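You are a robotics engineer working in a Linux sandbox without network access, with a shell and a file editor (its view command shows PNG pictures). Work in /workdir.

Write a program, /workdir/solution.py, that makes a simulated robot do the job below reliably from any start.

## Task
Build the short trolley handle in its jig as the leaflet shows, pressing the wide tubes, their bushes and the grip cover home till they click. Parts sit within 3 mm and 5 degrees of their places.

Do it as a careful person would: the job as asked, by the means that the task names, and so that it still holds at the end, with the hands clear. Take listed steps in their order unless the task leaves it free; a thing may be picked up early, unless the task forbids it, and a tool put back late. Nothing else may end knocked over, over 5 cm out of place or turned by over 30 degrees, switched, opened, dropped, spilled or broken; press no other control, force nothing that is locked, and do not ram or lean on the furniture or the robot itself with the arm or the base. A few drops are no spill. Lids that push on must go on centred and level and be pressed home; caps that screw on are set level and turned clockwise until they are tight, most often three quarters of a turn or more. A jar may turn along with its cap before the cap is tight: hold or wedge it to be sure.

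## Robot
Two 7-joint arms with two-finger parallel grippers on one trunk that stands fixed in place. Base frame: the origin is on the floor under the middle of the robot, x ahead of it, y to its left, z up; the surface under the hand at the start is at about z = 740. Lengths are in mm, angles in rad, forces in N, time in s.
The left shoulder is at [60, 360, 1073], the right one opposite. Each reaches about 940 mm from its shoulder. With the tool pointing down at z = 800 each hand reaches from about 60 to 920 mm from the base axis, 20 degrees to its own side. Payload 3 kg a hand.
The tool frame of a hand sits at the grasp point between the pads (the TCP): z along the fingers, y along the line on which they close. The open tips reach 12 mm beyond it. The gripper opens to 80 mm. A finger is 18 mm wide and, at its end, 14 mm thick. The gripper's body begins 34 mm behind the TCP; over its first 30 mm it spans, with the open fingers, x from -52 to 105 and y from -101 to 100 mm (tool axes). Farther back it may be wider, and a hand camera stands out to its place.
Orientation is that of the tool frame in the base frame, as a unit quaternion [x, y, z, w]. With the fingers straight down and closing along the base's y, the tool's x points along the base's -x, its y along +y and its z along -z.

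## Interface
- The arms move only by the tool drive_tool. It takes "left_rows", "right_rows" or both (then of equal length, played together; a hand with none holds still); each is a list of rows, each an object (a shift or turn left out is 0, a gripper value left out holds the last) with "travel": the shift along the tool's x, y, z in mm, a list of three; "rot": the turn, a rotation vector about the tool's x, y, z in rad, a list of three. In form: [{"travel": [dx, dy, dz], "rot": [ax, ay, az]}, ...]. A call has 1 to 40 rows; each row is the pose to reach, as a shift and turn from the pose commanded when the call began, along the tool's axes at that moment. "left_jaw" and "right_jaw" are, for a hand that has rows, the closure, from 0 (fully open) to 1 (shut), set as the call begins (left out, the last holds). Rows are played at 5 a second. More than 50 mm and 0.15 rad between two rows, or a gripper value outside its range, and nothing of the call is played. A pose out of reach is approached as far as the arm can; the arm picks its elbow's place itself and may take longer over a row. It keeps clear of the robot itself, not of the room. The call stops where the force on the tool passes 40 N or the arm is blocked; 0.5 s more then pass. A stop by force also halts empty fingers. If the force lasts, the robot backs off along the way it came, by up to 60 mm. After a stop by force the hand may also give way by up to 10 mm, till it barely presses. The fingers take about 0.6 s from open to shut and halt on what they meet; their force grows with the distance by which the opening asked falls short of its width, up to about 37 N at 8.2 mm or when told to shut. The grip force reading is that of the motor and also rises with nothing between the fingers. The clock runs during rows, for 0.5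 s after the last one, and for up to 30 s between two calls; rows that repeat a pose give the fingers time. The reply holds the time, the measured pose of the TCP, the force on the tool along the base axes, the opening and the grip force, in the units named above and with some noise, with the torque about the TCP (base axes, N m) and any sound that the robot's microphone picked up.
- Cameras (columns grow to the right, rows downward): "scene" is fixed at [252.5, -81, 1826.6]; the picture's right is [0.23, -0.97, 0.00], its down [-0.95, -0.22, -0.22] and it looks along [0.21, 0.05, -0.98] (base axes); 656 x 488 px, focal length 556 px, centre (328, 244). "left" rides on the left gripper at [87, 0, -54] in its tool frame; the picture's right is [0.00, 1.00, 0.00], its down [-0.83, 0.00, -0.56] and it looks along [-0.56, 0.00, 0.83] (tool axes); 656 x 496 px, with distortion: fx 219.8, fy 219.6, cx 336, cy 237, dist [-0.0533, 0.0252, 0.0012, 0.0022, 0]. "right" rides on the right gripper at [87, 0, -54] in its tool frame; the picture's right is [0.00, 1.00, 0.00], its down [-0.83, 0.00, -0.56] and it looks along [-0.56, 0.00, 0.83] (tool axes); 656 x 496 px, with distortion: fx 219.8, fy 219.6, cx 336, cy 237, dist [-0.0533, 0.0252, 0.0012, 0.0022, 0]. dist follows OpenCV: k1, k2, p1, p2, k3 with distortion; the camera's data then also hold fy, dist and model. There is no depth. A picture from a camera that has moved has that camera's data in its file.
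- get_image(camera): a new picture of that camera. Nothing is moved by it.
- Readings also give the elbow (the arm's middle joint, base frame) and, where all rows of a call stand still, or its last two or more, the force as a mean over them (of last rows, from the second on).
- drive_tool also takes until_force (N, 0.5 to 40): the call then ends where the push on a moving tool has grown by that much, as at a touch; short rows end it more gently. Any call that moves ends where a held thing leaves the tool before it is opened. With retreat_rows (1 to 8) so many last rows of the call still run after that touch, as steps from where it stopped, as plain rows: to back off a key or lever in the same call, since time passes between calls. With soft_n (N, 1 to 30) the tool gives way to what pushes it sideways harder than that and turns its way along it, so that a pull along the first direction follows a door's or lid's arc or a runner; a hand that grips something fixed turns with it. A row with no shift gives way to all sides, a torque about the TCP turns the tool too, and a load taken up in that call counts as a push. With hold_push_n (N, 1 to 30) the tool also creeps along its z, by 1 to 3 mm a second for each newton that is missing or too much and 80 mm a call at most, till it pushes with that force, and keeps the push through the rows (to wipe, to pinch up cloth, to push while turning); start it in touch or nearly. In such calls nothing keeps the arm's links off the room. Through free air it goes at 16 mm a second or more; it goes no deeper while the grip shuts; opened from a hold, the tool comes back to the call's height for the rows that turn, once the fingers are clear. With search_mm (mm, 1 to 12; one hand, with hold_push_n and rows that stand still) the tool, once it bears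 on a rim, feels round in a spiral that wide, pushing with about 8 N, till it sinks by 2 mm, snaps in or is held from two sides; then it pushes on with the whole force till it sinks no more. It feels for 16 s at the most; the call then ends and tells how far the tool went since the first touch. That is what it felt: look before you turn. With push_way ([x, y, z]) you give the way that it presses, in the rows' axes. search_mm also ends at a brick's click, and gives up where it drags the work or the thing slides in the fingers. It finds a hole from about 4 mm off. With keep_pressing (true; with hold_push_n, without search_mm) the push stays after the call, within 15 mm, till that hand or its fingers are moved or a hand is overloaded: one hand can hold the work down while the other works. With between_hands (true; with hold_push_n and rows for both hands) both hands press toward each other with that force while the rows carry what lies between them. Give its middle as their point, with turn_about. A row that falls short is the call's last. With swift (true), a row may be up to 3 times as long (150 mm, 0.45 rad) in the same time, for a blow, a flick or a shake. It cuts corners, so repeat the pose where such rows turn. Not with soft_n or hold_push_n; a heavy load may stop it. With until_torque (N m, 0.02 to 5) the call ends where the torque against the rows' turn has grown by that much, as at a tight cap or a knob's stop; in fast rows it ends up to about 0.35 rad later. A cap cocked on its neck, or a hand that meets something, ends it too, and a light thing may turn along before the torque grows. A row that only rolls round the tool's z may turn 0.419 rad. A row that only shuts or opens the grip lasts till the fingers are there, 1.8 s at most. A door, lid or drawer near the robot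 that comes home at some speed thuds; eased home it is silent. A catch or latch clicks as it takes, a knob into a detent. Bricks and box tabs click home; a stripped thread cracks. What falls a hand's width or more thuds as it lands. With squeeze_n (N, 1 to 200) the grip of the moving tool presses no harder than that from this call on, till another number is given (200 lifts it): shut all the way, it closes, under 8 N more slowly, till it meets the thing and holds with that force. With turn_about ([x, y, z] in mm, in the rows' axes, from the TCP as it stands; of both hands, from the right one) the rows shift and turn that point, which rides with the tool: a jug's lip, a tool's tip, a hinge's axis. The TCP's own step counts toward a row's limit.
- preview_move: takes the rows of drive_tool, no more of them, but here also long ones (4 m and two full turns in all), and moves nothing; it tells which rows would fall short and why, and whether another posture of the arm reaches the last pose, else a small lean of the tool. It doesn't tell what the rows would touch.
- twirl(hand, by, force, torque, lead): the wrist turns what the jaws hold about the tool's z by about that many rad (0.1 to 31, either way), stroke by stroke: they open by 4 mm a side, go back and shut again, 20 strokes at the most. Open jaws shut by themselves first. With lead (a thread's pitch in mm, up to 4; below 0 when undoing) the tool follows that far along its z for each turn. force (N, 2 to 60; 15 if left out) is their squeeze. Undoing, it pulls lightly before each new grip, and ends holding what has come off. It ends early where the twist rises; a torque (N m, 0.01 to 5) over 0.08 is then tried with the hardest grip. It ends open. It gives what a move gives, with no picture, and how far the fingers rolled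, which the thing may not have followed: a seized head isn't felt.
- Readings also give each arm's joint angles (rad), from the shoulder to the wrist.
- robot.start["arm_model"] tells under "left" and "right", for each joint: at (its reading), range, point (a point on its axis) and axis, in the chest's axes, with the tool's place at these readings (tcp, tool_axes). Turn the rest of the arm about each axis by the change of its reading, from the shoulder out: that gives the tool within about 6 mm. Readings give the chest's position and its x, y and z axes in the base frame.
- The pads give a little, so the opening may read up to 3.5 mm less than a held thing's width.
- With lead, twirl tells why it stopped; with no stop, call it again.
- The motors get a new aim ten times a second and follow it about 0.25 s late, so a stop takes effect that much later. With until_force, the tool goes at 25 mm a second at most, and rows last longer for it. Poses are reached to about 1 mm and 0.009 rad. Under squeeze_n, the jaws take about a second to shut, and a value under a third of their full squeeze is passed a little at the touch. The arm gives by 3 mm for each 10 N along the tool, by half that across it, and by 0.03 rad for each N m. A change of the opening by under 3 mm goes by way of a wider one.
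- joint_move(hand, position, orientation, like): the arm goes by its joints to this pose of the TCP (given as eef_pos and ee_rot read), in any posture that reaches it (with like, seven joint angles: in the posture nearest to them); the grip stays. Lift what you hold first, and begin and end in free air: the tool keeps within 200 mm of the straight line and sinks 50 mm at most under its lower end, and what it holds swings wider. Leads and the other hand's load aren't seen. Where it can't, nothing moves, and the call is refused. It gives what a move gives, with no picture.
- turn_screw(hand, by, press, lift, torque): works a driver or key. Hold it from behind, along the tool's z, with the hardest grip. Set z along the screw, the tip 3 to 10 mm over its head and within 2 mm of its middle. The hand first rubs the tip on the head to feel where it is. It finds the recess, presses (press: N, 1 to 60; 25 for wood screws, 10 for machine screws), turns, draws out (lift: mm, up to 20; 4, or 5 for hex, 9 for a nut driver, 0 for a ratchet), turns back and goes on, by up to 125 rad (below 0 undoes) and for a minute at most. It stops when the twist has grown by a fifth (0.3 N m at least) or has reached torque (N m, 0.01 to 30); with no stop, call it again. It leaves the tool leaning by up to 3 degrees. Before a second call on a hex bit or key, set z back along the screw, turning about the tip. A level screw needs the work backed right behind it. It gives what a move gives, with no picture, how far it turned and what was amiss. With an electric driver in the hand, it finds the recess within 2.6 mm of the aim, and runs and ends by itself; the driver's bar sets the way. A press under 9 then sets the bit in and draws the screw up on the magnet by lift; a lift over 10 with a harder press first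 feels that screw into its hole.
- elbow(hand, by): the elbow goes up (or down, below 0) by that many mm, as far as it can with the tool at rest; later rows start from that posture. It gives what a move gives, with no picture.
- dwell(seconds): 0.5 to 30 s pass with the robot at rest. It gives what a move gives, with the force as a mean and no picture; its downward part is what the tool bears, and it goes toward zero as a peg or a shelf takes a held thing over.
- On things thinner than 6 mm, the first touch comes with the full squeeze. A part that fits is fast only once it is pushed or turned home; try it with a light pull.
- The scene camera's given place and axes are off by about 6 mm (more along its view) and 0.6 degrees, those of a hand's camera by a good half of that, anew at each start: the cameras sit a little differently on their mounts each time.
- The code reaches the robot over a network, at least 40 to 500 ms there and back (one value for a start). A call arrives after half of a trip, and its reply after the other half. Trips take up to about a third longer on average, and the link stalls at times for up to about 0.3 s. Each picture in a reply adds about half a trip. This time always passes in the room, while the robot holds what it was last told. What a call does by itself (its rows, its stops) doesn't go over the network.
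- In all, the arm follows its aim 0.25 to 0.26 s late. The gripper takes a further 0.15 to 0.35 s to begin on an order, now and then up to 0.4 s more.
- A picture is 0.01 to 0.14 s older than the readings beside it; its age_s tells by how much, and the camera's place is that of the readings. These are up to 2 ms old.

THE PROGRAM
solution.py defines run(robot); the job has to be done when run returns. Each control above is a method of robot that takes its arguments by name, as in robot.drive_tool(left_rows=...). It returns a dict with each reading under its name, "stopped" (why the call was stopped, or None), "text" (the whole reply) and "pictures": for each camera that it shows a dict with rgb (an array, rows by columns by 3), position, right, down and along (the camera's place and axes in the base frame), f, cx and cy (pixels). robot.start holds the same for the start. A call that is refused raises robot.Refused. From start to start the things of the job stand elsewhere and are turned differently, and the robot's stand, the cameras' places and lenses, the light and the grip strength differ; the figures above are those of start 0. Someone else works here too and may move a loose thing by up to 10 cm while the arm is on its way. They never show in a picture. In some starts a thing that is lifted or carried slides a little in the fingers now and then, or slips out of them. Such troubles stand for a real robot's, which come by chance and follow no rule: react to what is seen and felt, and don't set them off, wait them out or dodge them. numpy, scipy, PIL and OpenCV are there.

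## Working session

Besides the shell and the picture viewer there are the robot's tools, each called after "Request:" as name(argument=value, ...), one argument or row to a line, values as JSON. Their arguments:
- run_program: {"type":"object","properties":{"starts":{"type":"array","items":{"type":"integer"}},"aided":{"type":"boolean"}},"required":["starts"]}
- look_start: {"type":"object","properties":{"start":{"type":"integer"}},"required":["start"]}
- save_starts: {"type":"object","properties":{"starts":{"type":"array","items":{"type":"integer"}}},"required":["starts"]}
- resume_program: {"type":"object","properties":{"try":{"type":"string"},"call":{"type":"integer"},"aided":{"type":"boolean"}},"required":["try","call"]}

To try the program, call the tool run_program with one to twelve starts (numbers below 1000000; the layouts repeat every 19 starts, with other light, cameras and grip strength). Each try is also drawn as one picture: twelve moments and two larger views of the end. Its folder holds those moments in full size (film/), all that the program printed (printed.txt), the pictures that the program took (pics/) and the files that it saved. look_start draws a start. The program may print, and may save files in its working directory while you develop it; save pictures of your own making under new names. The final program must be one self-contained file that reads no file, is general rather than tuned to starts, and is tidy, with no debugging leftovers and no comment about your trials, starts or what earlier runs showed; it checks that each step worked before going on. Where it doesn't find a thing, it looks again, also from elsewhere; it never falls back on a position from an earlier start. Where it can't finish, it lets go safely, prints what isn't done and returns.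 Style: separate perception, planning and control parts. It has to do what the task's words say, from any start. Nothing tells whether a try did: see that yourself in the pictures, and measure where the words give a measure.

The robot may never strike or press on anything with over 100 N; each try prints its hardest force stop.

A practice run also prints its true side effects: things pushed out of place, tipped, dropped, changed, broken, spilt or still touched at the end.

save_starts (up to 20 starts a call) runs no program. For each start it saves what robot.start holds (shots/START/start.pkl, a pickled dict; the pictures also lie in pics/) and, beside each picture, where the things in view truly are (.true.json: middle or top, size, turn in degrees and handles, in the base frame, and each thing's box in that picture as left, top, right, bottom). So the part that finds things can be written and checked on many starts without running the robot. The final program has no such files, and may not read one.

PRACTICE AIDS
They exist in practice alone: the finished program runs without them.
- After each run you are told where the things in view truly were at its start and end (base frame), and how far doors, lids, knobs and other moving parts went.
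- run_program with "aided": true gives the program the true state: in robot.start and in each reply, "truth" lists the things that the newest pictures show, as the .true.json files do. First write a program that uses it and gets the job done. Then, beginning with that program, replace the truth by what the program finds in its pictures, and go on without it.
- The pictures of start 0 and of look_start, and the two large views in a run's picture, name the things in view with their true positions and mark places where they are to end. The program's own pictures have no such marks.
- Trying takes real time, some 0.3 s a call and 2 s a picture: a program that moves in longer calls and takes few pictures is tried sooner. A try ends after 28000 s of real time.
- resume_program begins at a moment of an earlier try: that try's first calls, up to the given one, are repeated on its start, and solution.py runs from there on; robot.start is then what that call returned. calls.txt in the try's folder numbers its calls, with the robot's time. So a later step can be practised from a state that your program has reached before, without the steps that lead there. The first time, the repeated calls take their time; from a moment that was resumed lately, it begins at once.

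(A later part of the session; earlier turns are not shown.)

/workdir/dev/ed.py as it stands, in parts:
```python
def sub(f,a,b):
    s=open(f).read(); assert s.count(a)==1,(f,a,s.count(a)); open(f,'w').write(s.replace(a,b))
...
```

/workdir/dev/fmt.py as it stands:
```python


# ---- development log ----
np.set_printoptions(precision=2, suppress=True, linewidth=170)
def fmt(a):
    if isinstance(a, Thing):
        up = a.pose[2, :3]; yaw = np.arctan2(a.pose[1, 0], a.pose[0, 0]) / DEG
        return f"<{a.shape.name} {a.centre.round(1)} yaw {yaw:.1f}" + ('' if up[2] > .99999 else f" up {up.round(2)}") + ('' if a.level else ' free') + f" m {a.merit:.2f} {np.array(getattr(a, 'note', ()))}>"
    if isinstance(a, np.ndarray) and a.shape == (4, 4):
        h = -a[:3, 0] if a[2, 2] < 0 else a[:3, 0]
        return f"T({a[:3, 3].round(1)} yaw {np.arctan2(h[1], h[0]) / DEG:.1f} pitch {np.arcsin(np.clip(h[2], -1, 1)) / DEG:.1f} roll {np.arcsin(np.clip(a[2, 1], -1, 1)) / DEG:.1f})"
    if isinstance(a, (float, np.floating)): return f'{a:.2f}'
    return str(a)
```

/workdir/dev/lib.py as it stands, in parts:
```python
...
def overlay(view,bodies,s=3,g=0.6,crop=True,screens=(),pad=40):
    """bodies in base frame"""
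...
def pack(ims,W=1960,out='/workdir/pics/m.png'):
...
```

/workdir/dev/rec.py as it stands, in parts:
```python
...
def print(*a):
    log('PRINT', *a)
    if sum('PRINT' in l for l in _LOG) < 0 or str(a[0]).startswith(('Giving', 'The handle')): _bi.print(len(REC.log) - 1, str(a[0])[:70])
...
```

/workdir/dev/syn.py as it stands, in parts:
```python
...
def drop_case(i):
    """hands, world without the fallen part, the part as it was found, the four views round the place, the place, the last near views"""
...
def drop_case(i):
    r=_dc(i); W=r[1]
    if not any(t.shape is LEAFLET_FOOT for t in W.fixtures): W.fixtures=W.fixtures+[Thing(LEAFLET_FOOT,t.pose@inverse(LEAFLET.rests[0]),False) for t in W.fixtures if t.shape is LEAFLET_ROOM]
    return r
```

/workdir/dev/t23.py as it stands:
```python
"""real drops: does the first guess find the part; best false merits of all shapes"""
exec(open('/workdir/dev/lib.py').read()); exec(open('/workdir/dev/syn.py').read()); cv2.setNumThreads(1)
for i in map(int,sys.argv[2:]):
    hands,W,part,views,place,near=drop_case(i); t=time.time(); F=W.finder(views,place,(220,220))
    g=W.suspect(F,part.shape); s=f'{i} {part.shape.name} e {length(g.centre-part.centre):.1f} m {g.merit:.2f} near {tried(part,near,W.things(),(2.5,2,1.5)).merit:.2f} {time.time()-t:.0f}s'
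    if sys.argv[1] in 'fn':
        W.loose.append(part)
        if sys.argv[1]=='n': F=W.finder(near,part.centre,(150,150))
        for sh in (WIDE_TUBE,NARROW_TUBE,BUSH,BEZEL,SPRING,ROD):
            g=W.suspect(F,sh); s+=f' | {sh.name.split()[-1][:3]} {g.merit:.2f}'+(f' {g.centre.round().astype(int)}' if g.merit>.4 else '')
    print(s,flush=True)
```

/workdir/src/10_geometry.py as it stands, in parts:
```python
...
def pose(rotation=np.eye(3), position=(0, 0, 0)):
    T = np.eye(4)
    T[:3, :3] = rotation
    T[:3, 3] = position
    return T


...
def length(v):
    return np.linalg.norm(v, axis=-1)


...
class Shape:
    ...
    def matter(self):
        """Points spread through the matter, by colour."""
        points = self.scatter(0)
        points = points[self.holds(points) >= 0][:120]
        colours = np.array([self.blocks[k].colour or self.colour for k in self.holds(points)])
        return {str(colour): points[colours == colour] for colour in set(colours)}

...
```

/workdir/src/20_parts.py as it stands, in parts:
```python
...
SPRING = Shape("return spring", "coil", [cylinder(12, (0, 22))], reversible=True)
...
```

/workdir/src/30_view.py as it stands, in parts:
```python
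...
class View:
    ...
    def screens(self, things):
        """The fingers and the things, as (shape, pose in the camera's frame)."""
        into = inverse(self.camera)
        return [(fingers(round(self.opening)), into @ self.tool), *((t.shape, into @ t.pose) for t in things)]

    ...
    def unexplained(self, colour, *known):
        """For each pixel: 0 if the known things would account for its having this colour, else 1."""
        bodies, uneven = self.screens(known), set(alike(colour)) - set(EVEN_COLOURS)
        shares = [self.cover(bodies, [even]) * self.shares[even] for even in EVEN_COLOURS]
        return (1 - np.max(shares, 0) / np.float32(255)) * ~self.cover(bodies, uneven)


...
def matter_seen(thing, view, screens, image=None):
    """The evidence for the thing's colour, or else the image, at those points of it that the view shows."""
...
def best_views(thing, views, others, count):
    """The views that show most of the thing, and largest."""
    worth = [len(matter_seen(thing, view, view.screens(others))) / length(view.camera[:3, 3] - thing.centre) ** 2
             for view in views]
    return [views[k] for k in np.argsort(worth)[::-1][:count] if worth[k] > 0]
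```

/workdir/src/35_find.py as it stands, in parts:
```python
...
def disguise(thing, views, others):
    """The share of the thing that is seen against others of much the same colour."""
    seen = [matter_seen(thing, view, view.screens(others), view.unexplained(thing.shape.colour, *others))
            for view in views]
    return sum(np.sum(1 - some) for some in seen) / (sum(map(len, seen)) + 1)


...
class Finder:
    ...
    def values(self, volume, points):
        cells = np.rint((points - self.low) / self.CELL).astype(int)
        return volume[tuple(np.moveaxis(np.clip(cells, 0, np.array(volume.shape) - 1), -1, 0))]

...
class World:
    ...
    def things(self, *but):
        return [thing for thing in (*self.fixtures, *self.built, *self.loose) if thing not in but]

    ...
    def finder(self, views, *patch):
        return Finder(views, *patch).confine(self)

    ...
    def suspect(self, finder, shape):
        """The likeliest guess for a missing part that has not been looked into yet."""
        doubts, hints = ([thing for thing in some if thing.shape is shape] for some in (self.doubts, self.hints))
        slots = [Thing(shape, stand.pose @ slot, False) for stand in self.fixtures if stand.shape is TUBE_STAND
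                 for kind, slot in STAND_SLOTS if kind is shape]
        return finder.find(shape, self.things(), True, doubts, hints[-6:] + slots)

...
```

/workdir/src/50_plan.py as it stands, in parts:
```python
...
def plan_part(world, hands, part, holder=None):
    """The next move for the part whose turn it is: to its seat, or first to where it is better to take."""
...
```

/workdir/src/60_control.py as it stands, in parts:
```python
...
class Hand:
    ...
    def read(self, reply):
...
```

```bash
cd /workdir; cat dev/lib.py dev/t17.py dev/inner.py; cat runs/032_start219/printed.txt; ls runs | tail -30; head -c 600 runs/032_start219/calls.txt; wc -l runs/032_start219/calls.txt
```

```text
import glob,pickle,json,sys,time,os
os.environ.setdefault('OMP_NUM_THREADS','1'); os.environ.setdefault('OPENBLAS_NUM_THREADS','1')
from PIL import Image
for f in sorted(glob.glob('/workdir/src/*.py')): exec(compile(open(f).read(),f,'exec'))
np.set_printoptions(precision=2, suppress=True, linewidth=170)
def load_rec(d):
    return pickle.load(open(f'{d}/rec.pkl','rb'))
def with_rgb(d,k,r):
    if isinstance(r,dict) and r.get('pictures'):
        r=dict(r); r['pictures']={c:dict(p,rgb=np.array(Image.open(f'{d}/v_{k:04d}_{c}.png').convert('RGB'))) for c,p in r['pictures'].items()}
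    return r
class Dummy: pass
def load_views(d,lo=0,hi=10**9):
    """hands, views (with .call, .truth)"""
    log=load_rec(d); rb=Dummy(); rb.start=log[0][2]
    H={s:Hand(rb,s) for s in('left','right')}; H['left'].other,H['right'].other=H['right'],H['left']
    views=[]
    for k,(name,kw,r) in enumerate(log):
        if not isinstance(r,dict): continue
        if 'left_eef_pos' in r:
            for h in H.values(): h.read(r)
        if name=='get_image' and kw['camera'] in H and lo<=k<=hi:
            v=View(with_rgb(d,k,r)['pictures'][kw['camera']],H[kw['camera']]); v.call=k; v.truth=r.get('truth') or []; views.append(v)
    return H,views
SHAPES={s.name:s for s in globals().values() if isinstance(s,Shape)}
def true_things(views):
    out=[]
    for v in views:
        for t in v.truth:
            if not any(t['name']==o['name'] and length(np.subtract(t['centre'],o['centre']))<5 for o in out): out.append(t)
    return out
def true_pose(t):
    s=SHAPES[t['name']]
    return shift(t['centre'][0],t['centre'][1],t['foot_top_z'][0])@turn(Z*t['yaw']*DEG)
def overlay(view,bodies,s=3,g=0.6,crop=True,screens=(),pad=40):
    """bodies in base frame"""
    C=inverse(view.camera); bodies=[(sh,C@T) for sh,T in bodies]; screens=[(sh,C@T) for sh,T in screens]
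    im=cv2.resize((255*(view.rgb/255.)**g).astype(np.uint8),None,fx=s,fy=s,interpolation=cv2.INTER_CUBIC); allp=[]
    for i,(sh,T) in enumerate(bodies):
        e=Edges(view,sh,T,bodies[:i]+bodies[i+1:]+list(screens))
        if not len(e.points): continue
        px=(view.pixels(carry(T,e.points))+.5)*s-.5; allp.append(px)
        for u,v in px: cv2.circle(im,(int(round(u*8)),int(round(v*8))),6,(255,0,0),-1,cv2.LINE_AA,3)
    if crop and allp:
        a=np.vstack(allp); lo=np.maximum(a.min(0)-pad,0).astype(int); hi=(a.max(0)+pad).astype(int); im=im[lo[1]:hi[1],lo[0]:hi[0]]
    elif crop: im=im[:20,:20]
    return np.ascontiguousarray(im)
def label(im,t):
    im=np.ascontiguousarray(im); cv2.putText(im,str(t),(3,16),0,.55,(255,255,0),2); return im
def pack(ims,W=1960,out='/workdir/pics/m.png'):
    rows=[[]]
    for im in ims:
        im=im[:,:W]
        if im.ndim==2: im=np.dstack([im]*3)
        if sum(i.shape[1] for i in rows[-1])+im.shape[1]>W: rows.append([])
        rows[-1].append(im.astype(np.uint8))
    R=[]
    for r in rows:
        H=max(i.shape[0] for i in r); R.append(np.hstack([np.pad(i,((0,H-i.shape[0]),(0,0),(0,0))) for i in r]))
    W=max(a.shape[1] for a in R)
    Image.fromarray(np.vstack([np.pad(a,((0,0),(0,W-a.shape[1]),(0,0))) for a in R])).save(out)
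exec(open('/workdir/dev/fmt.py').read())
LOG=[]
def log(*a):
    LOG.append(' '.join(map(fmt,a)))
    if os.environ.get('V'): print(LOG[-1])
import re
def run_mounts(d,H):
    """sets the mounts as the run calibrated them; gives the jig pose"""
    l=[l for l in open(f'{d}/log.txt') if ' cal <' in l][-1]
    a=[np.array(x.split(),float) for x in re.findall(r'\[([-\d\. e]+)\]',l)]
    for h,x in zip(H.values(),a[1:]): h.mount=h.given_mount@twist(x[:6]/[1,1,1,57.3,57.3,57.3])
    return shift(*a[0][:2],TABLE)@turn(Z*float(l.split('yaw')[1].split()[0])*DEG)
def true_scene(d,views):
    tt=true_things(views); things=[Thing(SHAPES[t['name']],true_pose(t)) for t in tt if t['name'] in SHAPES and t['tilt']==0 and t['name']!='leaflet']
    return things+[Thing(JIG,pickle.load(open('/workdir/keep/cal0.pkl','rb'))[int(d.split('start')[1])%19][1])]
def show_mount(h): return untwist(inverse(h.given_mount)@h.mount)*[1,1,1,57.3,57.3,57.3]
def set_mounts(d,H):
    m=eval([l for l in open(f'{d}/log.txt') if ' MOUNTS ' in l][-1].split('MOUNTS')[1])
    for h,T in zip(H.values(),m): h.mount=np.array(T)
def view_at(d,*calls):
    out=[]
    for k in calls:
        H,v=load_views(d,k,k); set_mounts(d,H); out+=v
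    return out
load_rec=lru_cache(2)(load_rec)
def cal_calls(d): return [int(l.split()[0]) for l in open(f'{d}/log.txt') if ' cal <' in l]
def first_cal(d):
    H,views=load_views(d,0,cal_calls(d)[0]); W=World()
    for k in (1,2,3,4):
        if not W.jig: W.find_jig(views[:k])
    W.find_jig(views)
    for reaches in ((24,16,10,6),(12,9,5,2.5,1.5)): calibrate(list(H.values()),views,[W.jig],[],reaches)
    return H,views,W
def parse_frame(l):
    a=np.array(re.search(r'\[(.*?)\]',l)[1].split(),float); return shift(*a)@turn(Z*float(l.split('yaw')[1].split()[0])*DEG)
def confirms(d):
    """(number of parts built, frame before, calls of the views) for each confirmed step"""
    out=[]; looks=[]; fr=None
    for l in open(f'{d}/log.txt'):
        k=l.split()[0] if l.split() else ''
        if ' cal <' in l: fr=at_height(parse_frame(l),TABLE); jig=fr
        elif ' pressed ' in l: looks=[]
        elif '. look' in l: looks.append(int(k))
        elif ' frame T' in l: out.append((len(out)+1,jig,fr,list(looks))); fr=parse_frame(l)
    return out
def load_snap(d,k):
    """world and hands as they were at the last plan up to call k"""
    S=pickle.load(open(f'{d}/snap.pkl','rb')); s=S[max(j for j in S if j<=k)]
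    rb=Dummy(); rb.start=load_rec(d)[0][2]; B=Builder(rb); W=B.world
    for key in('fixtures','built','loose','hints'): setattr(W,key,[Thing(SHAPES[n],*r) for n,*r in s[key]])
    W.frame,W.clutter,W.sides,W.jig=s['frame'],s['clutter'],s['sides'],W.fixtures[0]
    for h,x in zip(B.hands,s['hands']): h.__dict__.update(x); h.load=h.load and SHAPES[h.load]
    return B,W,B.hands
def pic_views(d,n=20):
    """hands and the first n views of a try that left only its pics folder"""
    rb=Dummy(); rb.start=pickle.load(open('/workdir/shots/%s/start.pkl'%d.split('start')[1],'rb'))
    H={s:Hand(rb,s) for s in('left','right')}; H['left'].other,H['right'].other=H['right'],H['left']; views=[]
    for f in [f for f in sorted(glob.glob(d+'/pics/*.png')) if '/000_' not in f][:n]:
        p=dict(json.load(open(f[:-3]+'json')),rgb=np.array(Image.open(f).convert('RGB'))); h=H[f.split('_')[-1][:-4]]
        h.tool=camera_pose(p)@inverse(h.given_mount); views.append(View(p,h)); views[-1].call=int(f.split('/')[-1][:3])
    return H,views
def pic_list(d): return sorted((int(f.split('/')[-1].split('_')[0]),f) for f in glob.glob(d+'/pics/*.png') if '/000_' not in f)
def pics_at(d,H,lo,hi,opening=None):
    views=[]
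    for k,f in pic_list(d):
        if lo<=k<=hi:
            p=dict(json.load(open(f[:-3]+'json')),rgb=np.array(Image.open(f).convert('RGB'))); h=H[f.split('_')[-1][:-4]]
            h.tool=camera_pose(p)@inverse(h.given_mount)
            if opening is not None: h.opening=opening
            views.append(View(p,h)); views[-1].call=k
    return views
def pic_world(d):
    """hands and world after the survey, from the pics of a try without a record (cached)"""
    H,views=pic_views(d,0); cache=f'{d}/world.pkl'; W=World()
    if not os.path.exists(cache):
        H,views=pic_views(d,27); W.find_jig(views[:1]); W.find_jig(views[:19])
        for reaches in ((24,16,10,6),(12,9,5,2.5,1.5)): calibrate(list(H.values()),views[:19],[W.jig],[],reaches)
        W.take_stock(views[:19])
        calibrate(list(H.values()),views,[t for t in W.things() if t.level and not t.shape.round],W.things(),reaches=(4,2.5,1.5,1.5))
        f=lambda ts:[(t.shape.name,t.pose,t.level,t.merit) for t in ts]
        pickle.dump((f(W.fixtures),f(W.loose),W.clutter,W.sides,[h.mount for h in H.values()]),open(cache,'wb'))
    a,b,W.clutter,W.sides,m=pickle.load(open(cache,'rb'))
    W.fixtures,W.loose=([Thing(SHAPES[n],*r) for n,*r in x] for x in (a,b)); W.jig=W.fixtures[0]; W.frame=W.jig.pose
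    for h,T in zip(H.values(),m): h.mount=T
    return H,W
"""survey replay on recorded runs"""
exec(open('/workdir/dev/lib.py').read())
cv2.setNumThreads(1)
for d in sys.argv[1:]:
    t0=time.time(); H,views,W=first_cal(d); tt=true_things(views)
    W.take_stock(views)
    def e(t): return min([length(t.centre-o['centre']) for o in tt if o['name']==t.shape.name]+[999])
    print(d[5:],'%.0fs'%(time.time()-t0),[t.shape.name[:3] for t in W.fixtures[1:]],' '.join(f"{t.shape.name}:{e(t):.1f}/{t.merit*100:.0f}"+('' if t.upright else '^') for t in W.things() if t.shape not in (LEAFLET_ROOM,JIG) and (t.merit<.5 or e(t)>3 or not t.upright)),'MISSING',[q.name for q in PARTS if W.missing(q)],len(W.clutter),flush=True)
"""inner.py DIR:x:y ... -> pics/m.png : for each try the picture that best shows both rod heads"""
import sys,glob,json,numpy as np,cv2
out=[]
for a in sys.argv[1:]:
    d,x,y=a.split(':'); d=glob.glob('/workdir/runs/'+d)[0]; c=np.array([float(x),float(y),905.]); best=(-9,None)
    for f in sorted(glob.glob(d+'/pics/*.png'),key=lambda f:int(f.split('/')[-1].split('_')[0]))[-26:]:
        if 'scene' in f: continue
        p=json.load(open(f[:-3]+'json')); R=np.array([p['right'],p['down'],p['along']]); q=R@(c-p['position'])
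        if q[2]<60 or np.linalg.norm(q)>300: continue
        K=np.array([[p['f'],0,p['cx']],[0,p['fy'],p['cy']],[0,0,1.]]); proj=lambda P:cv2.projectPoints(P.reshape(-1,3),np.zeros(3),np.zeros(3),K,np.array(p['dist'],float))[0].astype('f')
        im=cv2.imread(f); br=np.log(im[...,1]+12.)-np.log(im[...,0]+12.); sc=[]
        for s in (70,-70):
            u,v=proj(R@(c+[0,s,3]-p['position'])).ravel().astype(int); sc.append(br[v-4:v+5,u-4:u+5].max() if 4<u<650 and 4<v<400 else -1)
        if min(sc)<=best[0]: continue
        w=(c-p['position']); dist=np.linalg.norm(w); w/=dist; r=np.array([0,-1.,0]); r-=w*(w@r); r/=np.linalg.norm(r); dn=np.cross(w,r)
        W,H=400,150; u,v=np.meshgrid(np.arange(W)-W/2,np.arange(H)-H/2); s=1/(1.9*dist)
        t=cv2.remap(im,proj((w+u[...,None]*s*r+v[...,None]*s*dn)@R.T).reshape(H,W,2),None,cv2.INTER_CUBIC); t=(255*(t/255.)**0.7).astype('u1')
        cv2.putText(t,d.split('start')[1]+' '+f.split('/')[-1][:5],(2,11),0,.4,(0,0,255)); best=(min(sc),t)
    out.append(best[1])
out+=[0*out[0]]*(-len(out)%3)
cv2.imwrite('/workdir/pics/m.png',np.vstack([np.hstack(out[i:i+3]) for i in range(0,len(out),3)]))
narrow tube: the part slipped out of the fingers
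narrow tube: the part slipped out of the fingers
top bezel: the part slipped out of the fingers
return spring: the part is not where it was
button bar: the part has slid in the fingers
grip cover: the part has slid in the fingers
grip cover: no click was heard
The handle is built.
027_start100
027_start102
027_start105
027_start106
027_start109
028_start110
028_start111
028_start112
028_start113
028_start114
029_start200
029_start201
029_start202
029_start203
029_start204
030_start205
030_start206
030_start207
030_start208
030_start209
031_start210
031_start211
031_start212
031_start213
031_start214
032_start215
032_start216
032_start217
032_start218
032_start219
1 2.8 s drive_tool
2 5.1 s drive_tool
3 5.2 s get_image
4 7.7 s drive_tool
5 7.8 s get_image
6 10.6 s drive_tool
7 10.7 s get_image
8 13.7 s drive_tool
9 13.8 s get_image
10 16.8 s drive_tool
11 16.9 s get_image
12 18.6 s drive_tool
13 18.8 s get_image
14 23.2 s drive_tool
15 24.8 s drive_tool
16 24.9 s get_image
17 27.2 s drive_tool
18 27.4 s get_image
19 31.2 s drive_tool
20 31.3 s get_image
21 34.8 s drive_tool
22 35.0 s get_image
23 38.9 s drive_tool
24 43.3 s drive_tool
25 43.5 s get_image
26 46.2 s drive_tool
27 46.4 s get_image
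28 49.4 s drive_tool
29 49.5 s get_image
30 52.5 s drive_to719 runs/032_start219/calls.txt
```

```bash
cd /workdir; cat > dev/t26.py <<'E'
exec(open('/workdir/dev/lib.py').read()); exec(open('/workdir/dev/syn.py').read()); cv2.setNumThreads(1)
hands,W,part,views,place,near=drop_case(12); W.loose.append(part); print(part, W.frame)
t=time.time(); p=plan_part(W,hands,part); print(time.time()-t, p and (p.hand.side,p.cost,p.thing.pose@p.grasp,p.goal,p.step and 'seat',bool(p.relay),p.rough,p.shove))
E
python dev/t26.py
```

```text
Thing(shape=<__main__.Shape object at 0x7fe261013950>, pose=array([[  0.99,   0.01,   0.15, 547.06],
       [  0.15,  -0.01,  -0.99, -92.94],
       [ -0.01,   1.  ,  -0.01, 751.49],
       [  0.  ,   0.  ,   0.  ,   1.  ]]), level=False, merit=np.float64(0.8433373789765481)) [[ -0.     1.     0.   534.9 ]
 [ -1.    -0.     0.    50.82]
 [  0.     0.     1.   740.  ]
 [  0.     0.     0.     1.  ]]
11.182760953903198 ('right', np.float64(4.523886279933218), array([[   0.15,   -0.99,   -0.  ,  550.94],
       [  -0.99,   -0.15,    0.  , -118.88],
       [   0.  ,    0.  ,   -1.  ,  760.37],
       [   0.  ,    0.  ,    0.  ,    1.  ]]), array([[  -0.92,    0.34,   -0.18,  566.37],
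       [  -0.39,   -0.76,    0.52,   -6.59],
       [   0.04,    0.55,    0.83, 1143.14],
       [   0.  ,    0.  ,    0.  ,    1.  ]]), None, True, False, False)
```

```bash
cd /workdir; tail -62 runs/032_start219/calls.txt | tr '\n' ';'; cat dev/rec.py
```

```text
658 1353.9 s drive_tool;659 1356.0 s drive_tool;660 1357.0 s drive_tool;661 1358.2 s drive_tool;662 1360.1 s drive_tool;663 1364.4 s drive_tool;664 1364.5 s get_image;665 1366.2 s drive_tool;666 1366.3 s get_image;667 1369.6 s drive_tool;668 1370.8 s drive_tool;669 1373.5 s drive_tool;670 1375.0 s drive_tool;671 1376.2 s drive_tool;672 1376.4 s get_image;673 1380.3 s drive_tool;674 1380.5 s get_image;675 1386.3 s drive_tool;676 1389.7 s drive_tool;677 1389.8 s get_image;678 1391.2 s drive_tool;679 1394.1 s drive_tool;680 1395.8 s drive_tool;681 1395.9 s get_image;682 1397.1 s drive_tool;683 1399.0 s drive_tool;684 1400.7 s drive_tool;685 1402.5 s drive_tool;686 1407.8 s drive_tool;687 1407.9 s get_image;688 1410.9 s drive_tool;689 1411.0 s get_image;690 1415.1 s drive_tool;691 1416.4 s drive_tool;692 1417.4 s drive_tool;693 1420.7 s drive_tool;694 1422.9 s drive_tool;695 1425.5 s drive_tool;696 1427.4 s drive_tool;697 1432.0 s drive_tool;698 1432.1 s get_image;699 1434.9 s drive_tool;700 1435.0 s get_image;701 1436.2 s drive_tool;702 1438.1 s drive_tool;703 1439.3 s drive_tool;704 1439.4 s get_image;705 1440.7 s drive_tool;706 1442.7 s drive_tool;707 1443.8 s drive_tool;708 1444.8 s drive_tool;709 1445.8 s drive_tool;710 1446.9 s drive_tool;711 1448.7 s drive_tool;712 1450.1 s drive_tool;713 1452.2 s drive_tool;714 1453.4 s drive_tool;715 1454.7 s drive_tool;716 1454.8 s get_image;717 1457.3 s drive_tool;718 1457.5 s get_image;719 1462.3 s drive_tool;

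# ---- development recorder ----
import pickle as _pickle, time as _time, traceback as _tb, builtins as _bi
_LOG = []; REC = None
def log(*a):
    _LOG.append(f"{len(REC.log) - 1 if REC else 0:4d} " + ' '.join(map(fmt, a))); open('log.txt', 'a').write(_LOG[-1] + '\n')
def print(*a):
    log('PRINT', *a)
    if sum('PRINT' in l for l in _LOG) < 0 or str(a[0]).startswith(('Giving', 'The handle')): _bi.print(len(REC.log) - 1, str(a[0])[:70])
def trace(hand, poses, options, reply):
    o = {k: (round(v, 2) if isinstance(v, float) else v) for k, v in options.items() if 'rows' not in k}
    ex = {k[:24]: v for k, v in reply.items() if 'reach' in k or k == 'heard'}
    log('   .', f"{reply['clock']:.0f}s", hand.side[0], len(poses), hand.tool, 'e', (hand.tool - poses[-1])[:3, 3].round(1), 'F', hand.force.round(1), 'w', hand.opening, o or '', (reply['stopped'] or '')[:70].replace('the force on the tool changed by as mu', 'TOUCH'), ex or '')
_SNAP = {}
def snapshot(b):
    w = b.world; f = lambda ts: [(t.shape.name, t.pose, t.level, t.merit) for t in ts]
    _SNAP[len(REC.log) - 1] = dict(fixtures=f(w.fixtures), built=f(w.built), loose=f(w.loose), hints=f(w.hints), frame=w.frame, clutter=w.clutter, sides=w.sides,
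        hands=[dict(tool=h.tool, aim=h.aim, mount=h.mount, load=h.load and h.load.name, grasp=h.grasp, width=h.width, opening=h.opening, failures=list(h.failures), joints=h.joints, rough=h.rough, overhang=h.overhang) for h in b.hands])
class _Rec:
    def __init__(s, robot):
        s.r = robot; s.start = robot.start; s.Refused = robot.Refused; s.log = []; s.t = 0
        s.log.append(('start', {}, s.strip(robot.start)))
    def strip(s, r):
        r = dict(r)
        for c, p in (r.get('pictures') or {}).items(): cv2.imwrite(f'v_{len(s.log):04d}_{c}.png', np.asarray(p['rgb'], np.uint8)[..., ::-1])
        if r.get('pictures'): r['pictures'] = {c: {k: v for k, v in p.items() if k != 'rgb'} for c, p in r['pictures'].items()}
        return r
    def __getattr__(s, name):
        def call(**kw):
            t = _time.time()
            if len(s.log) > CALL_LIMIT: raise RuntimeError('too many calls')
            try: r = getattr(s.r, name)(**kw)
            except s.Refused as e:
                s.log.append((name, kw, str(e))); raise
            s.t += _time.time() - t; s.log.append((name, kw, s.strip(r)))
            if name == 'get_image': log('   . look', kw['camera'])
            return r
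        return call
CALL_LIMIT = 900
_run = run
def run(robot):
    global REC
    REC = r = _Rec(robot); t = _time.time()
    try: _run(r)
    except Exception: log(_tb.format_exc()); _bi.print(_tb.format_exc()[-200:])
    finally:
        open('log.txt', 'w').write('\n'.join(_LOG) + '\n')
        _pickle.dump(_SNAP, open('snap.pkl', 'wb'))
        _pickle.dump(r.log, open('rec.pkl', 'wb')); _bi.print(f'{len(r.log)} calls, real {_time.time()-t:.0f} s, robot {r.t:.0f} s, cpu {_time.process_time():.0f} s, {__import__("resource").getrusage(0).ru_maxrss // 1024} MB')
```

```bash
cd /workdir; cmp solution.py keep/solution_029.py && cat > solution.py <<'E'
def run(robot):
    print({k: v for k, v in robot.start.items() if k in ("heard", "stopped", "clock", "left_ft_force", "right_ft_force")})
E
(python dev/t25.py stand 2 wide narrow bush spring rod > /tmp/t25_stand.txt 2>&1; python dev/t17.py runs/028* runs/027* > /tmp/t17.txt 2>&1) &
(python dev/t25.py jig 3 wide narrow bush spring rod > /tmp/t25_jig.txt 2>&1; python dev/t25.py top 3 spring rod > /tmp/t25_top.txt 2>&1) &
sleep 1
```

```text
(no output)
```

Request:
resume_program(
  try="032_start219",
  call=713,
)

```text
start 219: the program ran to its end; ended at 1452 s after 0 calls; force stops 0; side effects: th cover is still touched; picture: runs/034_start219/film.png
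truly, at the start (base frame, mm): foot bracket middle [637.0, 455.0, 757.0], turned -19.0 degrees; top bezel middle [504.0, 90.0, 746.0], turned 92.0 degrees; grip shell middle [674.0, 283.0, 762.0], turned 102.0 degrees; button bar middle [443.0, 109.0, 750.0], turned 78.0 degrees; narrow tube middle [661.0, -233.0, 808.0], turned -91.0 degrees; push rod middle [660.0, -293.0, 800.0], turned -91.0 degrees; return spring middle [815.0, -275.0, 751.0], turned -73.0 degrees; narrow tube middle [721.0, -234.0, 808.0], turned -91.0 degrees; push rod middle [720.0, -294.0, 800.0], turned -91.0 degrees; return spring middle [525.0, -454.0, 751.0], turned 22.0 degrees; grip cover middle [768.0, 286.0, 749.0], turned -94.0 degrees; wide tube middle [677.0, -23.0, 780.0], turned -93.0 degrees; guide bush middle [748.0, 142.0, 751.0], turned -88.0 degrees; wide tube middle [704.0, 79.0, 780.0], turned -52.0 degrees; guide bush middle [752.0, -66.0, 751.0], turned 119.0 degrees; spring stand middle [545.0, -302.0, 748.0], turned -90.0 degrees
truly, at the end (base frame, mm): foot bracket middle [585.0, 49.0, 767.0], turned -90.0 degrees; top bezel middle [585.0, 49.0, 854.0], turned 90.0 degrees; grip shell middle [586.0, 49.0, 896.0], turned 90.0 degrees; button bar middle [587.0, 48.0, 922.0], turned 90.0 degrees; narrow tube middle [585.0, -21.0, 826.0], turned -90.0 degrees; push rod middle [587.0, 119.0, 858.0], turned -135.0 degrees; return spring middle [586.0, 79.0, 901.0], turned 20.0 degrees; narrow tube middle [586.0, 119.0, 826.0], turned 90.0 degrees; push rod middle [586.0, -21.0, 858.0], turned -46.0 degrees; grip cover middle [586.0, 49.0, 914.0], turned -90.0 degrees; wide tube middle [586.0, 119.0, 806.0], turned 90.0 degrees; guide bush middle [586.0, 119.0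, 849.0], turned -90.0 degrees; wide tube middle [585.0, -21.0, 806.0], turned 90.0 degrees; guide bush middle [585.0, -21.0, 849.0], turned 90.0 degrees; tube stand middle [691.0, -230.0, 755.0], turned -91.0 degrees; leaflet middle [929.0, 124.0, 873.0], turned -93.0 degrees
{'stopped': "stopped in row 7 (left hand): the force on the tool changed by as much as was asked; the commanded pose now lies on the row's line, as far along as the tool got", 'clock': 1452.2, 'left_ft_force': [-1.2, 0.9, 0.1], 'right_ft_force': [-0.3, -0.3, 0.6]}
```

```bash
cd /workdir; cat > solution.py <<'E'
def run(robot):
    print([k for k in robot.start], robot.start["text"][:700])
E
grep -h -B6 -A1 ' pressed ' runs/028_start110/log.txt | tail -9 | cut -c1-260
```

```text
--
 455    . 956s l 14 T([586.6 102.5 938.2] yaw -89.8 pitch -0.2 roll 0.0) e [ 1.6  1.  -1.3] F [-0.1 -0.2 -1. ] w 33.50 {'until_force': 4}  
 456    . 958s l 2 T([585.5 101.7 935.6] yaw -89.8 pitch -0.2 roll 0.0) e [ 0.5  0.2 -0.9] F [-0.7  0.7 -0.8] w 33.50 {'until_force': 4}  
 457    . 959s l 2 T([585.6 101.8 936.6] yaw -89.4 pitch -0.2 roll 0.0) e [0.6 0.3 0.1] F [-0.3  0.1 -0.1] w 33.50   
 458    . 962s l 13 T([585.5 101.3 919.2] yaw -89.4 pitch -0.2 roll 0.0) e [ 0.3 -0.3  3.2] F [0.5 0.6 0.5] w 33.50 {'until_force': 3, 'soft_n': 2} stopped in row 13 (left hand): TOUCHc 
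 458 probe [0. 0.] height 0.74 at [ 0.46 -0.19] clicks 0
 459    . 964s l 8 T([586.2 101.2 918. ] yaw -89.5 pitch 0.1 roll -0.1) e [ 0.7 -0.1  7.2] F [-0.9  0.5  0.2] w 33.50 {'until_force': 12} stopped in row 8 (left hand): TOUCHch {'heard': 'snap'}
 459 pressed -0.46 clicks 1
 460    . 966s l 1 T([586.2 101.2 917.9] yaw -89.6 pitch 0.1 roll -0.1) e [ 0.   0.  -0.1] F [-0.3  0.   0.1] w 43.30 {'left_jaw': 0.46}  
```

Request:
resume_program(
  try="032_start219",
  call=713,
)

```text
start 219: the program ran to its end; ended at 1452 s after 0 calls; force stops 0; side effects: th cover is still touched; picture: runs/035_start219/film.png
truly, at the start (base frame, mm): foot bracket middle [637.0, 455.0, 757.0], turned -19.0 degrees; top bezel middle [504.0, 90.0, 746.0], turned 92.0 degrees; grip shell middle [674.0, 283.0, 762.0], turned 102.0 degrees; button bar middle [443.0, 109.0, 750.0], turned 78.0 degrees; narrow tube middle [661.0, -233.0, 808.0], turned -91.0 degrees; push rod middle [660.0, -293.0, 800.0], turned -91.0 degrees; return spring middle [815.0, -275.0, 751.0], turned -73.0 degrees; narrow tube middle [721.0, -234.0, 808.0], turned -91.0 degrees; push rod middle [720.0, -294.0, 800.0], turned -91.0 degrees; return spring middle [525.0, -454.0, 751.0], turned 22.0 degrees; grip cover middle [768.0, 286.0, 749.0], turned -94.0 degrees; wide tube middle [677.0, -23.0, 780.0], turned -93.0 degrees; guide bush middle [748.0, 142.0, 751.0], turned -88.0 degrees; wide tube middle [704.0, 79.0, 780.0], turned -52.0 degrees; guide bush middle [752.0, -66.0, 751.0], turned 119.0 degrees; spring stand middle [545.0, -302.0, 748.0], turned -90.0 degrees
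truly, at the end (base frame, mm): foot bracket middle [585.0, 49.0, 767.0], turned -90.0 degrees; top bezel middle [585.0, 49.0, 854.0], turned 90.0 degrees; grip shell middle [586.0, 49.0, 896.0], turned 90.0 degrees; button bar middle [587.0, 48.0, 922.0], turned 90.0 degrees; narrow tube middle [585.0, -21.0, 826.0], turned -90.0 degrees; narrow tube middle [586.0, 119.0, 826.0], turned 90.0 degrees; grip cover middle [586.0, 49.0, 914.0], turned -90.0 degrees; wide tube middle [586.0, 119.0, 806.0], turned 90.0 degrees; guide bush middle [586.0, 119.0, 849.0], turned -90.0 degrees; wide tube middle [585.0, -21.0, 806.0], turned 90.0 degrees; guide bush middle [585.0, -21.0, 849.0], turned 90.0 degrees; tube stand middle [691.0, -230.0, 755.0], turned -91.0 degrees; leaflet middle [929.0, 124.0, 873.0], turned -93.0 degrees; spring stand middle [545.0, -302.0, 748.0], turned -90.0 degrees
['stopped', 'text', 'clock', 'left_eef_pos', 'left_ee_rot', 'left_ft_force', 'left_torque', 'left_grip_width', 'left_grasp_force', 'left_joint angles', 'left_elbow', 'right_eef_pos', 'right_ee_rot', 'right_ft_force', 'right_torque', 'right_grip_width', 'right_grasp_force', 'right_joint angles', 'right_elbow', "left joints allow a turn about the tool's z of", 'chest position', 'chest axes', 'stopped in row 7 (left hand)', 'pictures', 'arm_model'] clock: 1452.2
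left_eef_pos: [586.2, 48.9, 917.4]
left_ee_rot: [0.708, 0.704, 0.037, -0.039]
left_ft_force: [-1.2, 0.9, 0.1]
left_torque: [0.03, 0.05, 0.03]
left_grip_width: 33.6
left_grasp_force: 35.6
left_joint angles: [0.18, 0.435, 0.403, 1.915, -0.325, 0.911, -0.812]
left_elbow: [250.1, 292.0, 1328.8]
right_eef_pos: [682.1, -599.5, 1132.7]
right_ee_rot: [-0.001, 1.0, -0.001, 0.0]
right_ft_force: [-0.3, -0.3, 0.6]
right_torque: [-0.05, 0.01, 0.0]
right_grip_width: 23.2
right_grasp_force: 0.0
right_joint angles: [-0.222, 0.354, -0.18, 1.436, 0.061, 1.356, -0.405]
right_elbow: [238.0, -416.0, 1341.9]
left joints allow a turn about the tool's z of: [3.142, -3.142]
chest position: [-0.0, 0.2,
```

```bash
cd /workdir; cat > solution.py <<'E'
def run(robot):
    print(robot.start.get("heard"), robot.start["stopped"], robot.start["left_eef_pos"], robot.start["left_ft_force"], robot.start["left_grip_width"])
E
cat /tmp/t25_*.txt /tmp/t17.txt
```

```text
jig wide 7/10 0:0.78 0:0.80 0:0.64 hid --(0.82) 0:0.83 --(0.77) 1:0.68 --(0.53) 0:0.85 hid 0:0.68
jig narrow 8/11 0:0.85 0:0.79 0:0.84 --(0.77) --(0.87) 0:0.85 0:0.76 hid 0:0.87 0:0.80 0:0.86 --(0.70)
jig bush 9/11 0:0.66 0:0.60 0:0.65 0:0.87 0:0.89 hid 0:0.73 --(0.81) 0:0.47 0:0.82 --(0.67) 0:0.54
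jig spring 6/10 0:0.66 hid --(0.31) 0:0.81 0:0.60 hid 0:0.76 --(0.75) --(0.34) 0:0.47 --(0.47) 0:0.78
jig rod 8/8 0:0.91 0:0.90 0:0.84 hid hid hid 0:0.95 0:0.92 0:0.95 0:0.95 hid 0:0.96
stand wide 12/12 0:0.91 0:0.93 0:0.86 0:0.86 0:0.90 0:0.87 0:0.88 0:0.91 0:0.88 0:0.93 0:0.84 0:0.89
stand narrow 11/12 0:0.77 0:0.84 0:0.79 0:0.83 0:0.80 0:0.77 0:0.60 0:0.77 0:0.89 --(0.61) 0:0.80 0:0.75
stand bush 11/11 0:0.87 0:0.83 0:0.87 0:0.87 0:0.87 0:0.84 0:0.81 0:0.81 0:0.91 0:0.82 0:0.88 hid
stand spring 11/11 0:0.79 0:0.69 0:0.67 0:0.79 0:0.72 0:0.43 0:0.73 0:0.68 0:0.73 0:0.79 0:0.77 hid
stand rod 11/11 0:0.93 0:0.94 0:0.94 0:0.93 0:0.91 0:0.90 0:0.94 0:0.93 0:0.93 0:0.94 0:0.92 hid
top spring 2/3 1:0.44 0:0.62 --(0.31) hid hid hid hid hid hid
top rod 3/3 0:0.92 0:0.92 0:0.88 hid hid hid hid hid hid
028_start110 35s ['roo', 'lea', 'tub', 'spr'] leaflet's foot:999.0/0 MISSING [] 4017
028_start111 32s ['roo', 'lea', 'tub', 'spr'] leaflet's foot:999.0/0 MISSING [] 755
028_start112 37s ['roo', 'lea', 'tub', 'spr'] leaflet's foot:999.0/0 spring stand:999.0/71 MISSING ['wide tube'] 4014
028_start113 36s ['roo', 'lea', 'tub', 'spr'] leaflet's foot:999.0/0 spring stand:999.0/73 MISSING [] 4655
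028_start114 36s ['roo', 'lea', 'tub', 'spr'] leaflet's foot:999.0/0 MISSING [] 3640
027_start100 35s ['roo', 'lea', 'tub', 'spr'] leaflet's foot:999.0/0 MISSING [] 3891
027_start102 32s ['roo', 'lea', 'tub', 'spr'] leaflet's foot:999.0/0 MISSING ['wide tube'] 3199
027_start105 33s ['roo', 'lea', 'tub', 'spr'] leaflet's foot:999.0/0 MISSING [] 4095
027_start106 31s ['roo', 'lea', 'tub', 'spr'] leaflet's foot:999.0/0 MISSING [] 2033
027_start109 30s ['roo', 'lea', 'tub', 'spr'] leaflet's foot:999.0/0 MISSING ['wide tube'] 3092
```

Request:
resume_program(
  try="032_start219",
  call=712,
)

```text
start 219: the program ran to its end; ended at 1450 s after 0 calls; force stops 0; side effects: th cover is still touched; picture: runs/036_start219/film.png
truly, at the start (base frame, mm): foot bracket middle [637.0, 455.0, 757.0], turned -19.0 degrees; top bezel middle [504.0, 90.0, 746.0], turned 92.0 degrees; grip shell middle [674.0, 283.0, 762.0], turned 102.0 degrees; button bar middle [443.0, 109.0, 750.0], turned 78.0 degrees; narrow tube middle [661.0, -233.0, 808.0], turned -91.0 degrees; push rod middle [660.0, -293.0, 800.0], turned -91.0 degrees; return spring middle [815.0, -275.0, 751.0], turned -73.0 degrees; narrow tube middle [721.0, -234.0, 808.0], turned -91.0 degrees; push rod middle [720.0, -294.0, 800.0], turned -91.0 degrees; return spring middle [525.0, -454.0, 751.0], turned 22.0 degrees; grip cover middle [768.0, 286.0, 749.0], turned -94.0 degrees; wide tube middle [677.0, -23.0, 780.0], turned -93.0 degrees; guide bush middle [748.0, 142.0, 751.0], turned -88.0 degrees; wide tube middle [704.0, 79.0, 780.0], turned -52.0 degrees; guide bush middle [752.0, -66.0, 751.0], turned 119.0 degrees; spring stand middle [545.0, -302.0, 748.0], turned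 -90.0 degrees
truly, at the end (base frame, mm): foot bracket middle [585.0, 49.0, 767.0], turned -90.0 degrees; top bezel middle [585.0, 49.0, 854.0], turned 90.0 degrees; grip shell middle [586.0, 49.0, 896.0], turned 90.0 degrees; button bar middle [586.0, 48.0, 922.0], turned 89.0 degrees; narrow tube middle [585.0, -21.0, 826.0], turned -90.0 degrees; push rod middle [586.0, 119.0, 858.0], turned -135.0 degrees; return spring middle [585.0, 79.0, 901.0], turned 20.0 degrees; narrow tube middle [586.0, 119.0, 826.0], turned 90.0 degrees; push rod middle [586.0, -21.0, 858.0], turned -46.0 degrees; grip cover middle [586.0, 49.0, 914.0], turned -90.0 degrees; wide tube middle [585.0, 119.0, 806.0], turned 90.0 degrees; guide bush middle [585.0, 119.0, 849.0], turned -90.0 degrees; wide tube middle [585.0, -21.0, 806.0], turned 90.0 degrees; guide bush middle [585.0, -21.0, 849.0], turned 90.0 degrees; tube stand middle [691.0, -230.0, 755.0], turned -91.0 degrees; leaflet middle [929.0, 124.0, 873.0], turned -93.0 degrees
snap stopped in row 3 (left hand): the force on the tool changed by as much as was asked; the commanded pose now lies on the row's line, as far along as the tool got [585.7, 48.9, 917.5] [-0.6, 0.3, -0.3] 33.6
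```

```bash
cd /workdir; cp keep/solution_029.py solution.py; for d in 028_start112 027_start102 027_start109; do echo $d; grep -E 'found <wide|review|cal <' runs/$d/log.txt | head -5 | cut -c1-200; done; V=1 python dev/t17.py runs/028_start112 | grep -i wide | cut -c1-330
```

```text
028_start112
  41 cal <jig [584.7  49.3 747.2] yaw -90.0 m 0.59 [0.58 0.   0.6 ]> [ 2.48 -1.02  3.67  0.12 -0.2  -0.44] [ 1.87 -1.58  1.28 -0.49 -0.32 -0.56]
  41 found <wide tube [771.2  94.  780. ] yaw -79.1 m 0.65 [0.79 0.05 0.57]>
  58 cal <jig [584.8  49.8 747.2] yaw -90.0 m 0.59 [0.58 0.   0.6 ]> [ 1.4  -1.32  2.17  0.01 -0.01 -0.32] [-1.06  1.88  0.99 -0.06  0.06 -0.43]
  66 review <wide tube [482.  178.3 780. ] yaw 58.8 m 0.74 [0.81 0.01 0.68]> -> <wide tube [481.6 178.8 780. ] yaw 59.1 m 0.74 [0.85 0.05 0.68]>
  66 found <wide tube [481.6 178.8 780. ] yaw 59.1 m 0.74 [0.85 0.05 0.68]>
027_start102
  43 cal <jig [634.7  99.6 747.2] yaw -90.1 m 0.59 [0.61 0.   0.57]> [-0.99 -0.09  0.43 -0.01  0.44  0.33] [ 0.11 -1.41  5.27  0.12 -0.39  0.41]
  60 cal <jig [635.   99.7 747.2] yaw -90.0 m 0.59 [0.61 0.   0.57]> [-0.26  1.56 -0.28  0.22  0.41  0.19] [-2.33 -1.19  5.33  0.13 -0.05  0.4 ]
  68 review <wide tube [528.7 126.2 749.9] yaw 83.2 up [ 0. -1.  0.] m 0.84 [0.98 0.11 0.8 ]> -> <wide tube [528.5 126.3 749.9] yaw 83.4 up [ 0. -1.  0.] m 0.79 [0.98 0.14 0.74]>
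  68 found <wide tube [528.5 126.3 749.9] yaw 83.4 up [ 0. -1.  0.] m 0.79 [0.98 0.14 0.74]>
  77 review <wide tube [ 600.  -105.9  780. ] yaw 91.3 m 0.63 [0.75 0.15 0.66]> -> <wide tube [ 599.7 -105.6  780. ] yaw 90.2 m 0.73 [0.88 0.09 0.66]>
027_start109
  41 cal <jig [534.9  49.8 747.2] yaw -90.0 m 0.59 [0.66 0.01 0.53]> [ 1.78 -1.26  3.98  0.07 -0.15  0.11] [ 1.1  -0.31 -1.23  0.12  0.38 -0.06]
  58 cal <jig [534.9  49.8 747.2] yaw -90.0 m 0.59 [0.66 0.01 0.53]> [ 0.8  -1.16  4.06  0.09 -0.03  0.1 ] [ 2.22 -1.41 -2.01 -0.06  0.25 -0.21]
  66 review <wide tube [658.3  14.9 780. ] yaw 28.6 m 0.77 [0.86 0.03 0.71]> -> <wide tube [658.4  14.7 780. ] yaw 29.2 m 0.63 [0.62 0.02 0.64]>
  66 found <wide tube [658.4  14.7 780. ] yaw 29.2 m 0.63 [0.62 0.02 0.64]>
  75 review <wide tube [ 643.5 -340.8  749.9] yaw 167.2 up [ 0. -1.  0.] m 0.72 [0.93 0.06 0.58]> -> <wide tube [ 643.7 -340.2  753.6] yaw 165.5 up [-0.35 -0.94 -0.  ] free m 0.74 [0.97 0.23 0.75]>
    polish <wide tube [771.2  94.  780. ] yaw -79.1 m 0.65 [0.79 0.05 0.57]> <wide tube [771.3  94.  780. ] yaw 101.6 m 0.65 [0.79 0.05 0.56]> <wide tube [770.2  92.6 780. ] yaw 158.3 m 0.42 [0.65 0.1  0.3 ]>
    ? <wide tube [771.2  94.  780. ] yaw -79.1 m 0.65 [0.79 0.05 0.57]>
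found <wide tube [771.2  94.  780. ] yaw -79.1 m 0.65 [0.79 0.05 0.57]>
    polish <wide tube [482.1 178.1 780. ] yaw -121.6 m 0.43 [0.44 0.15 0.57]> <wide tube [482.1 178.1 780. ] yaw 58.8 m 0.42 [0.43 0.15 0.57]> <wide tube [482.1 178.  780. ] yaw 57.7 m 0.42 [0.43 0.15 0.57]>
    polish <wide tube [1014.3  524.6  753.8] yaw -9.5 up [1. 0. 0.] m 0.37 [0.94 0.49 0.28]> <wide tube [1016.6  524.9  749.9] yaw 85.8 up [ 0. -1.  0.] m 0.36 [0.93 0.47 0.25]>
    polish <wide tube [1017.2 -463.2  753.8] yaw -55.4 up [1. 0. 0.] m 0.30 [0.24 0.01 0.37]> <wide tube [1016.1 -459.4  749.9] yaw 37.3 up [ 0. -1.  0.] m 0.24 [0.18 0.01 0.31]>
    ? <wide tube [482.1 178.1 780. ] yaw -121.6 m 0.43 [0.44 0.15 0.57]>
028_start112 36s ['roo', 'lea', 'tub', 'spr'] leaflet's foot:999.0/0 spring stand:999.0/71 MISSING ['wide tube'] 4014
```

```bash
cd /workdir; cat > dev/t27.py <<'E'
exec(open('/workdir/dev/lib.py').read()); exec(open('/workdir/dev/syn.py').read()); cv2.setNumThreads(1)
hands,W,part,views,place,near=drop_case(0); W.loose.append(part); F=W.finder(near,part.centre,(150,150))
g=W.suspect(F,SPRING); print(fmt(g)); print([fmt(t) for t in W.things() if length(t.centre-g.centre)<130])
vs=best_views(g,near,W.things(),5); print(len(vs), disguise(g,vs,W.things()),[len(matter_seen(g,v,v.screens(W.things()))) for v in near])
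pack([overlay(v,[(g.shape,g.pose)],s=4,pad=150) for v in near])
E
python dev/t27.py
```

```text
<return spring [697.9 170.8 746. ] yaw -114.4 up [ 0. -1.  0.] m 0.32 [0.77 0.06 0.3 ]>
['<grip cover [709.2 193.  749.2] yaw 82.6 m 0.78 []>']
2 0.2865629 [21, 21, 0, 0]
```

View /workdir/pics/m.png

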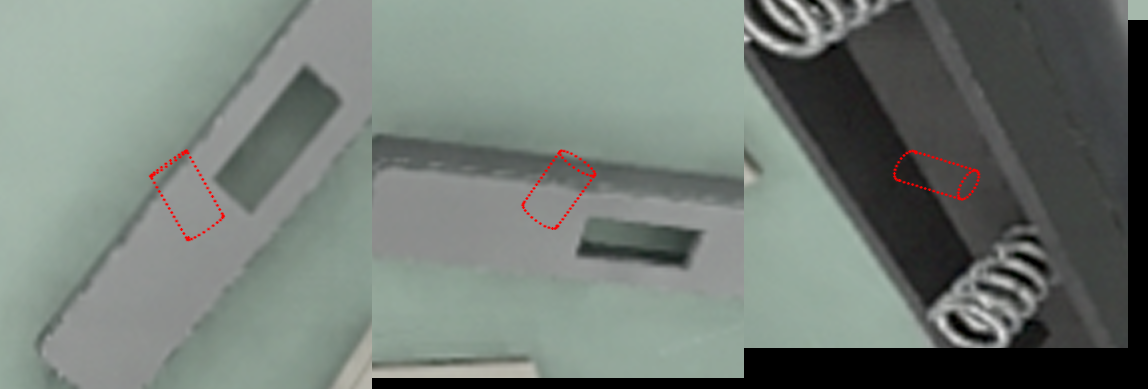

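```bash
cd /workdir; cat dev/ed.py; python - <<'E'
exec(open('/workdir/dev/ed.py').read())
sub(F,'''    """The share of the thing that is seen against others of much the same colour."""
    seen = [matter_seen(thing, view, view.screens(others), view.unexplained(thing.shape.colour, *others))
            for view in views]
    return sum(np.sum(1 - some) for some in seen) / (sum(map(len, seen)) + 1)
''','''    """How far the thing falls short of being plain to see twice over, against things of other colours."""
    seen = [plain for view in views
            for plain in matter_seen(thing, view, view.screens(others), view.unexplained(thing.shape.colour, *others))]
    return 1 - np.sum(seen) / max(len(seen), 2 * sum(map(len, thing.shape.matter.values())))
''')
E
(python dev/t23.py n 0 1 2 3 4 5 6 7 8 9 10 11 12 > /tmp/t23n.txt 2>&1) &
python dev/t25.py jig 3 wide narrow bush spring rod > /tmp/t25_jig.txt 2>&1; wait; cat /tmp/t23n.txt /tmp/t25_jig.txt
```

```text
def sub(f,a,b):
    s=open(f).read(); assert s.count(a)==1,(f,a,s.count(a)); open(f,'w').write(s.replace(a,b))
def cut(f,a,b,new):
    """replace from marker a up to (not including) marker b; b=None: to the end"""
    s=open(f).read(); assert s.count(a)==1,(f,a,s.count(a)); i=s.index(a); j=len(s) if b is None else s.index(b,i+1); open(f,'w').write(s[:i]+new+s[j:])
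HD,G,PT,V,F,A,P,C,T=['/workdir/src/'+n+'.py' for n in '00_head 10_geometry 20_parts 30_view 35_find 40_arm 50_plan 60_control 70_task'.split()]
0 push rod e 1.2 m 0.71 near 0.72 2s | tub 0.24 | tub 0.13 | bus 0.00 | bez 0.00 | spr 0.14 | rod 0.00
1 return spring e 0.8 m 0.59 near 0.61 1s | tub 0.18 | tub 0.00 | bus 0.00 | bez 0.00 | spr 0.00 | rod 0.00
2 push rod e 0.5 m 0.85 near 0.88 0s | tub 0.20 | tub 0.00 | bus 0.00 | bez 0.00 | spr 0.00 | rod 0.00
3 push rod e 0.7 m 0.85 near 0.86 2s | tub 0.00 | tub 0.00 | bus 0.11 | bez 0.00 | spr 0.00 | rod 0.14
4 grip cover e 0.3 m 0.77 near 0.77 1s | tub 0.22 | tub 0.27 | bus 0.00 | bez 0.00 | spr 0.11 | rod 0.13
5 narrow tube e 0.7 m 0.73 near 0.66 4s | tub 0.00 | tub 0.00 | bus 0.12 | bez 0.00 | spr 0.00 | rod 0.11
6 return spring e 2.3 m 0.59 near 0.54 3s | tub 0.00 | tub 0.17 | bus 0.00 | bez 0.00 | spr 0.06 | rod 0.00
7 push rod e 34.6 m 0.29 near 0.87 3s | tub 0.00 | tub 0.00 | bus 0.00 | bez 0.00 | spr 0.00 | rod 0.00
8 top bezel e 0.3 m 0.79 near 0.78 1s | tub 0.00 | tub 0.17 | bus 0.00 | bez 0.00 | spr 0.20 | rod 0.00
9 grip shell e 0.3 m 0.77 near 0.71 2s | tub 0.36 | tub 0.22 | bus 0.00 | bez 0.00 | spr 0.16 | rod 0.00
10 grip cover e 0.3 m 0.79 near 0.74 1s | tub 0.40 [703 371 754] | tub 0.29 | bus 0.11 | bez 0.00 | spr 0.00 | rod 0.00
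11 grip shell e 0.5 m 0.60 near 0.61 3s | tub 0.41 [814 253 754] | tub 0.00 | bus 0.00 | bez 0.00 | spr 0.09 | rod 0.00
12 push rod e 1.1 m 0.82 near 0.84 1s | tub 0.19 | tub 0.19 | bus 0.00 | bez 0.00 | spr 0.00 | rod 0.00
jig wide 7/10 0:0.78 0:0.80 0:0.64 hid --(0.80) 0:0.83 1:0.72 --(0.62) --(0.53) 0:0.85 hid 0:0.68
jig narrow 8/11 0:0.86 0:0.79 0:0.84 --(0.72) --(0.82) 0:0.85 0:0.69 hid 0:0.87 0:0.80 0:0.86 --(0.70)
jig bush 9/11 0:0.66 0:0.58 0:0.65 0:0.87 0:0.87 hid 0:0.72 --(0.76) 0:0.47 0:0.82 --(0.66) 0:0.54
jig spring 6/10 0:0.66 hid --(0.31) 0:0.80 0:0.58 hid 0:0.74 --(0.71) --(0.33) 0:0.47 --(0.47) 0:0.78
jig rod 8/8 0:0.91 0:0.90 0:0.84 hid hid hid 0:0.95 0:0.89 0:0.95 0:0.95 hid 0:0.96
```

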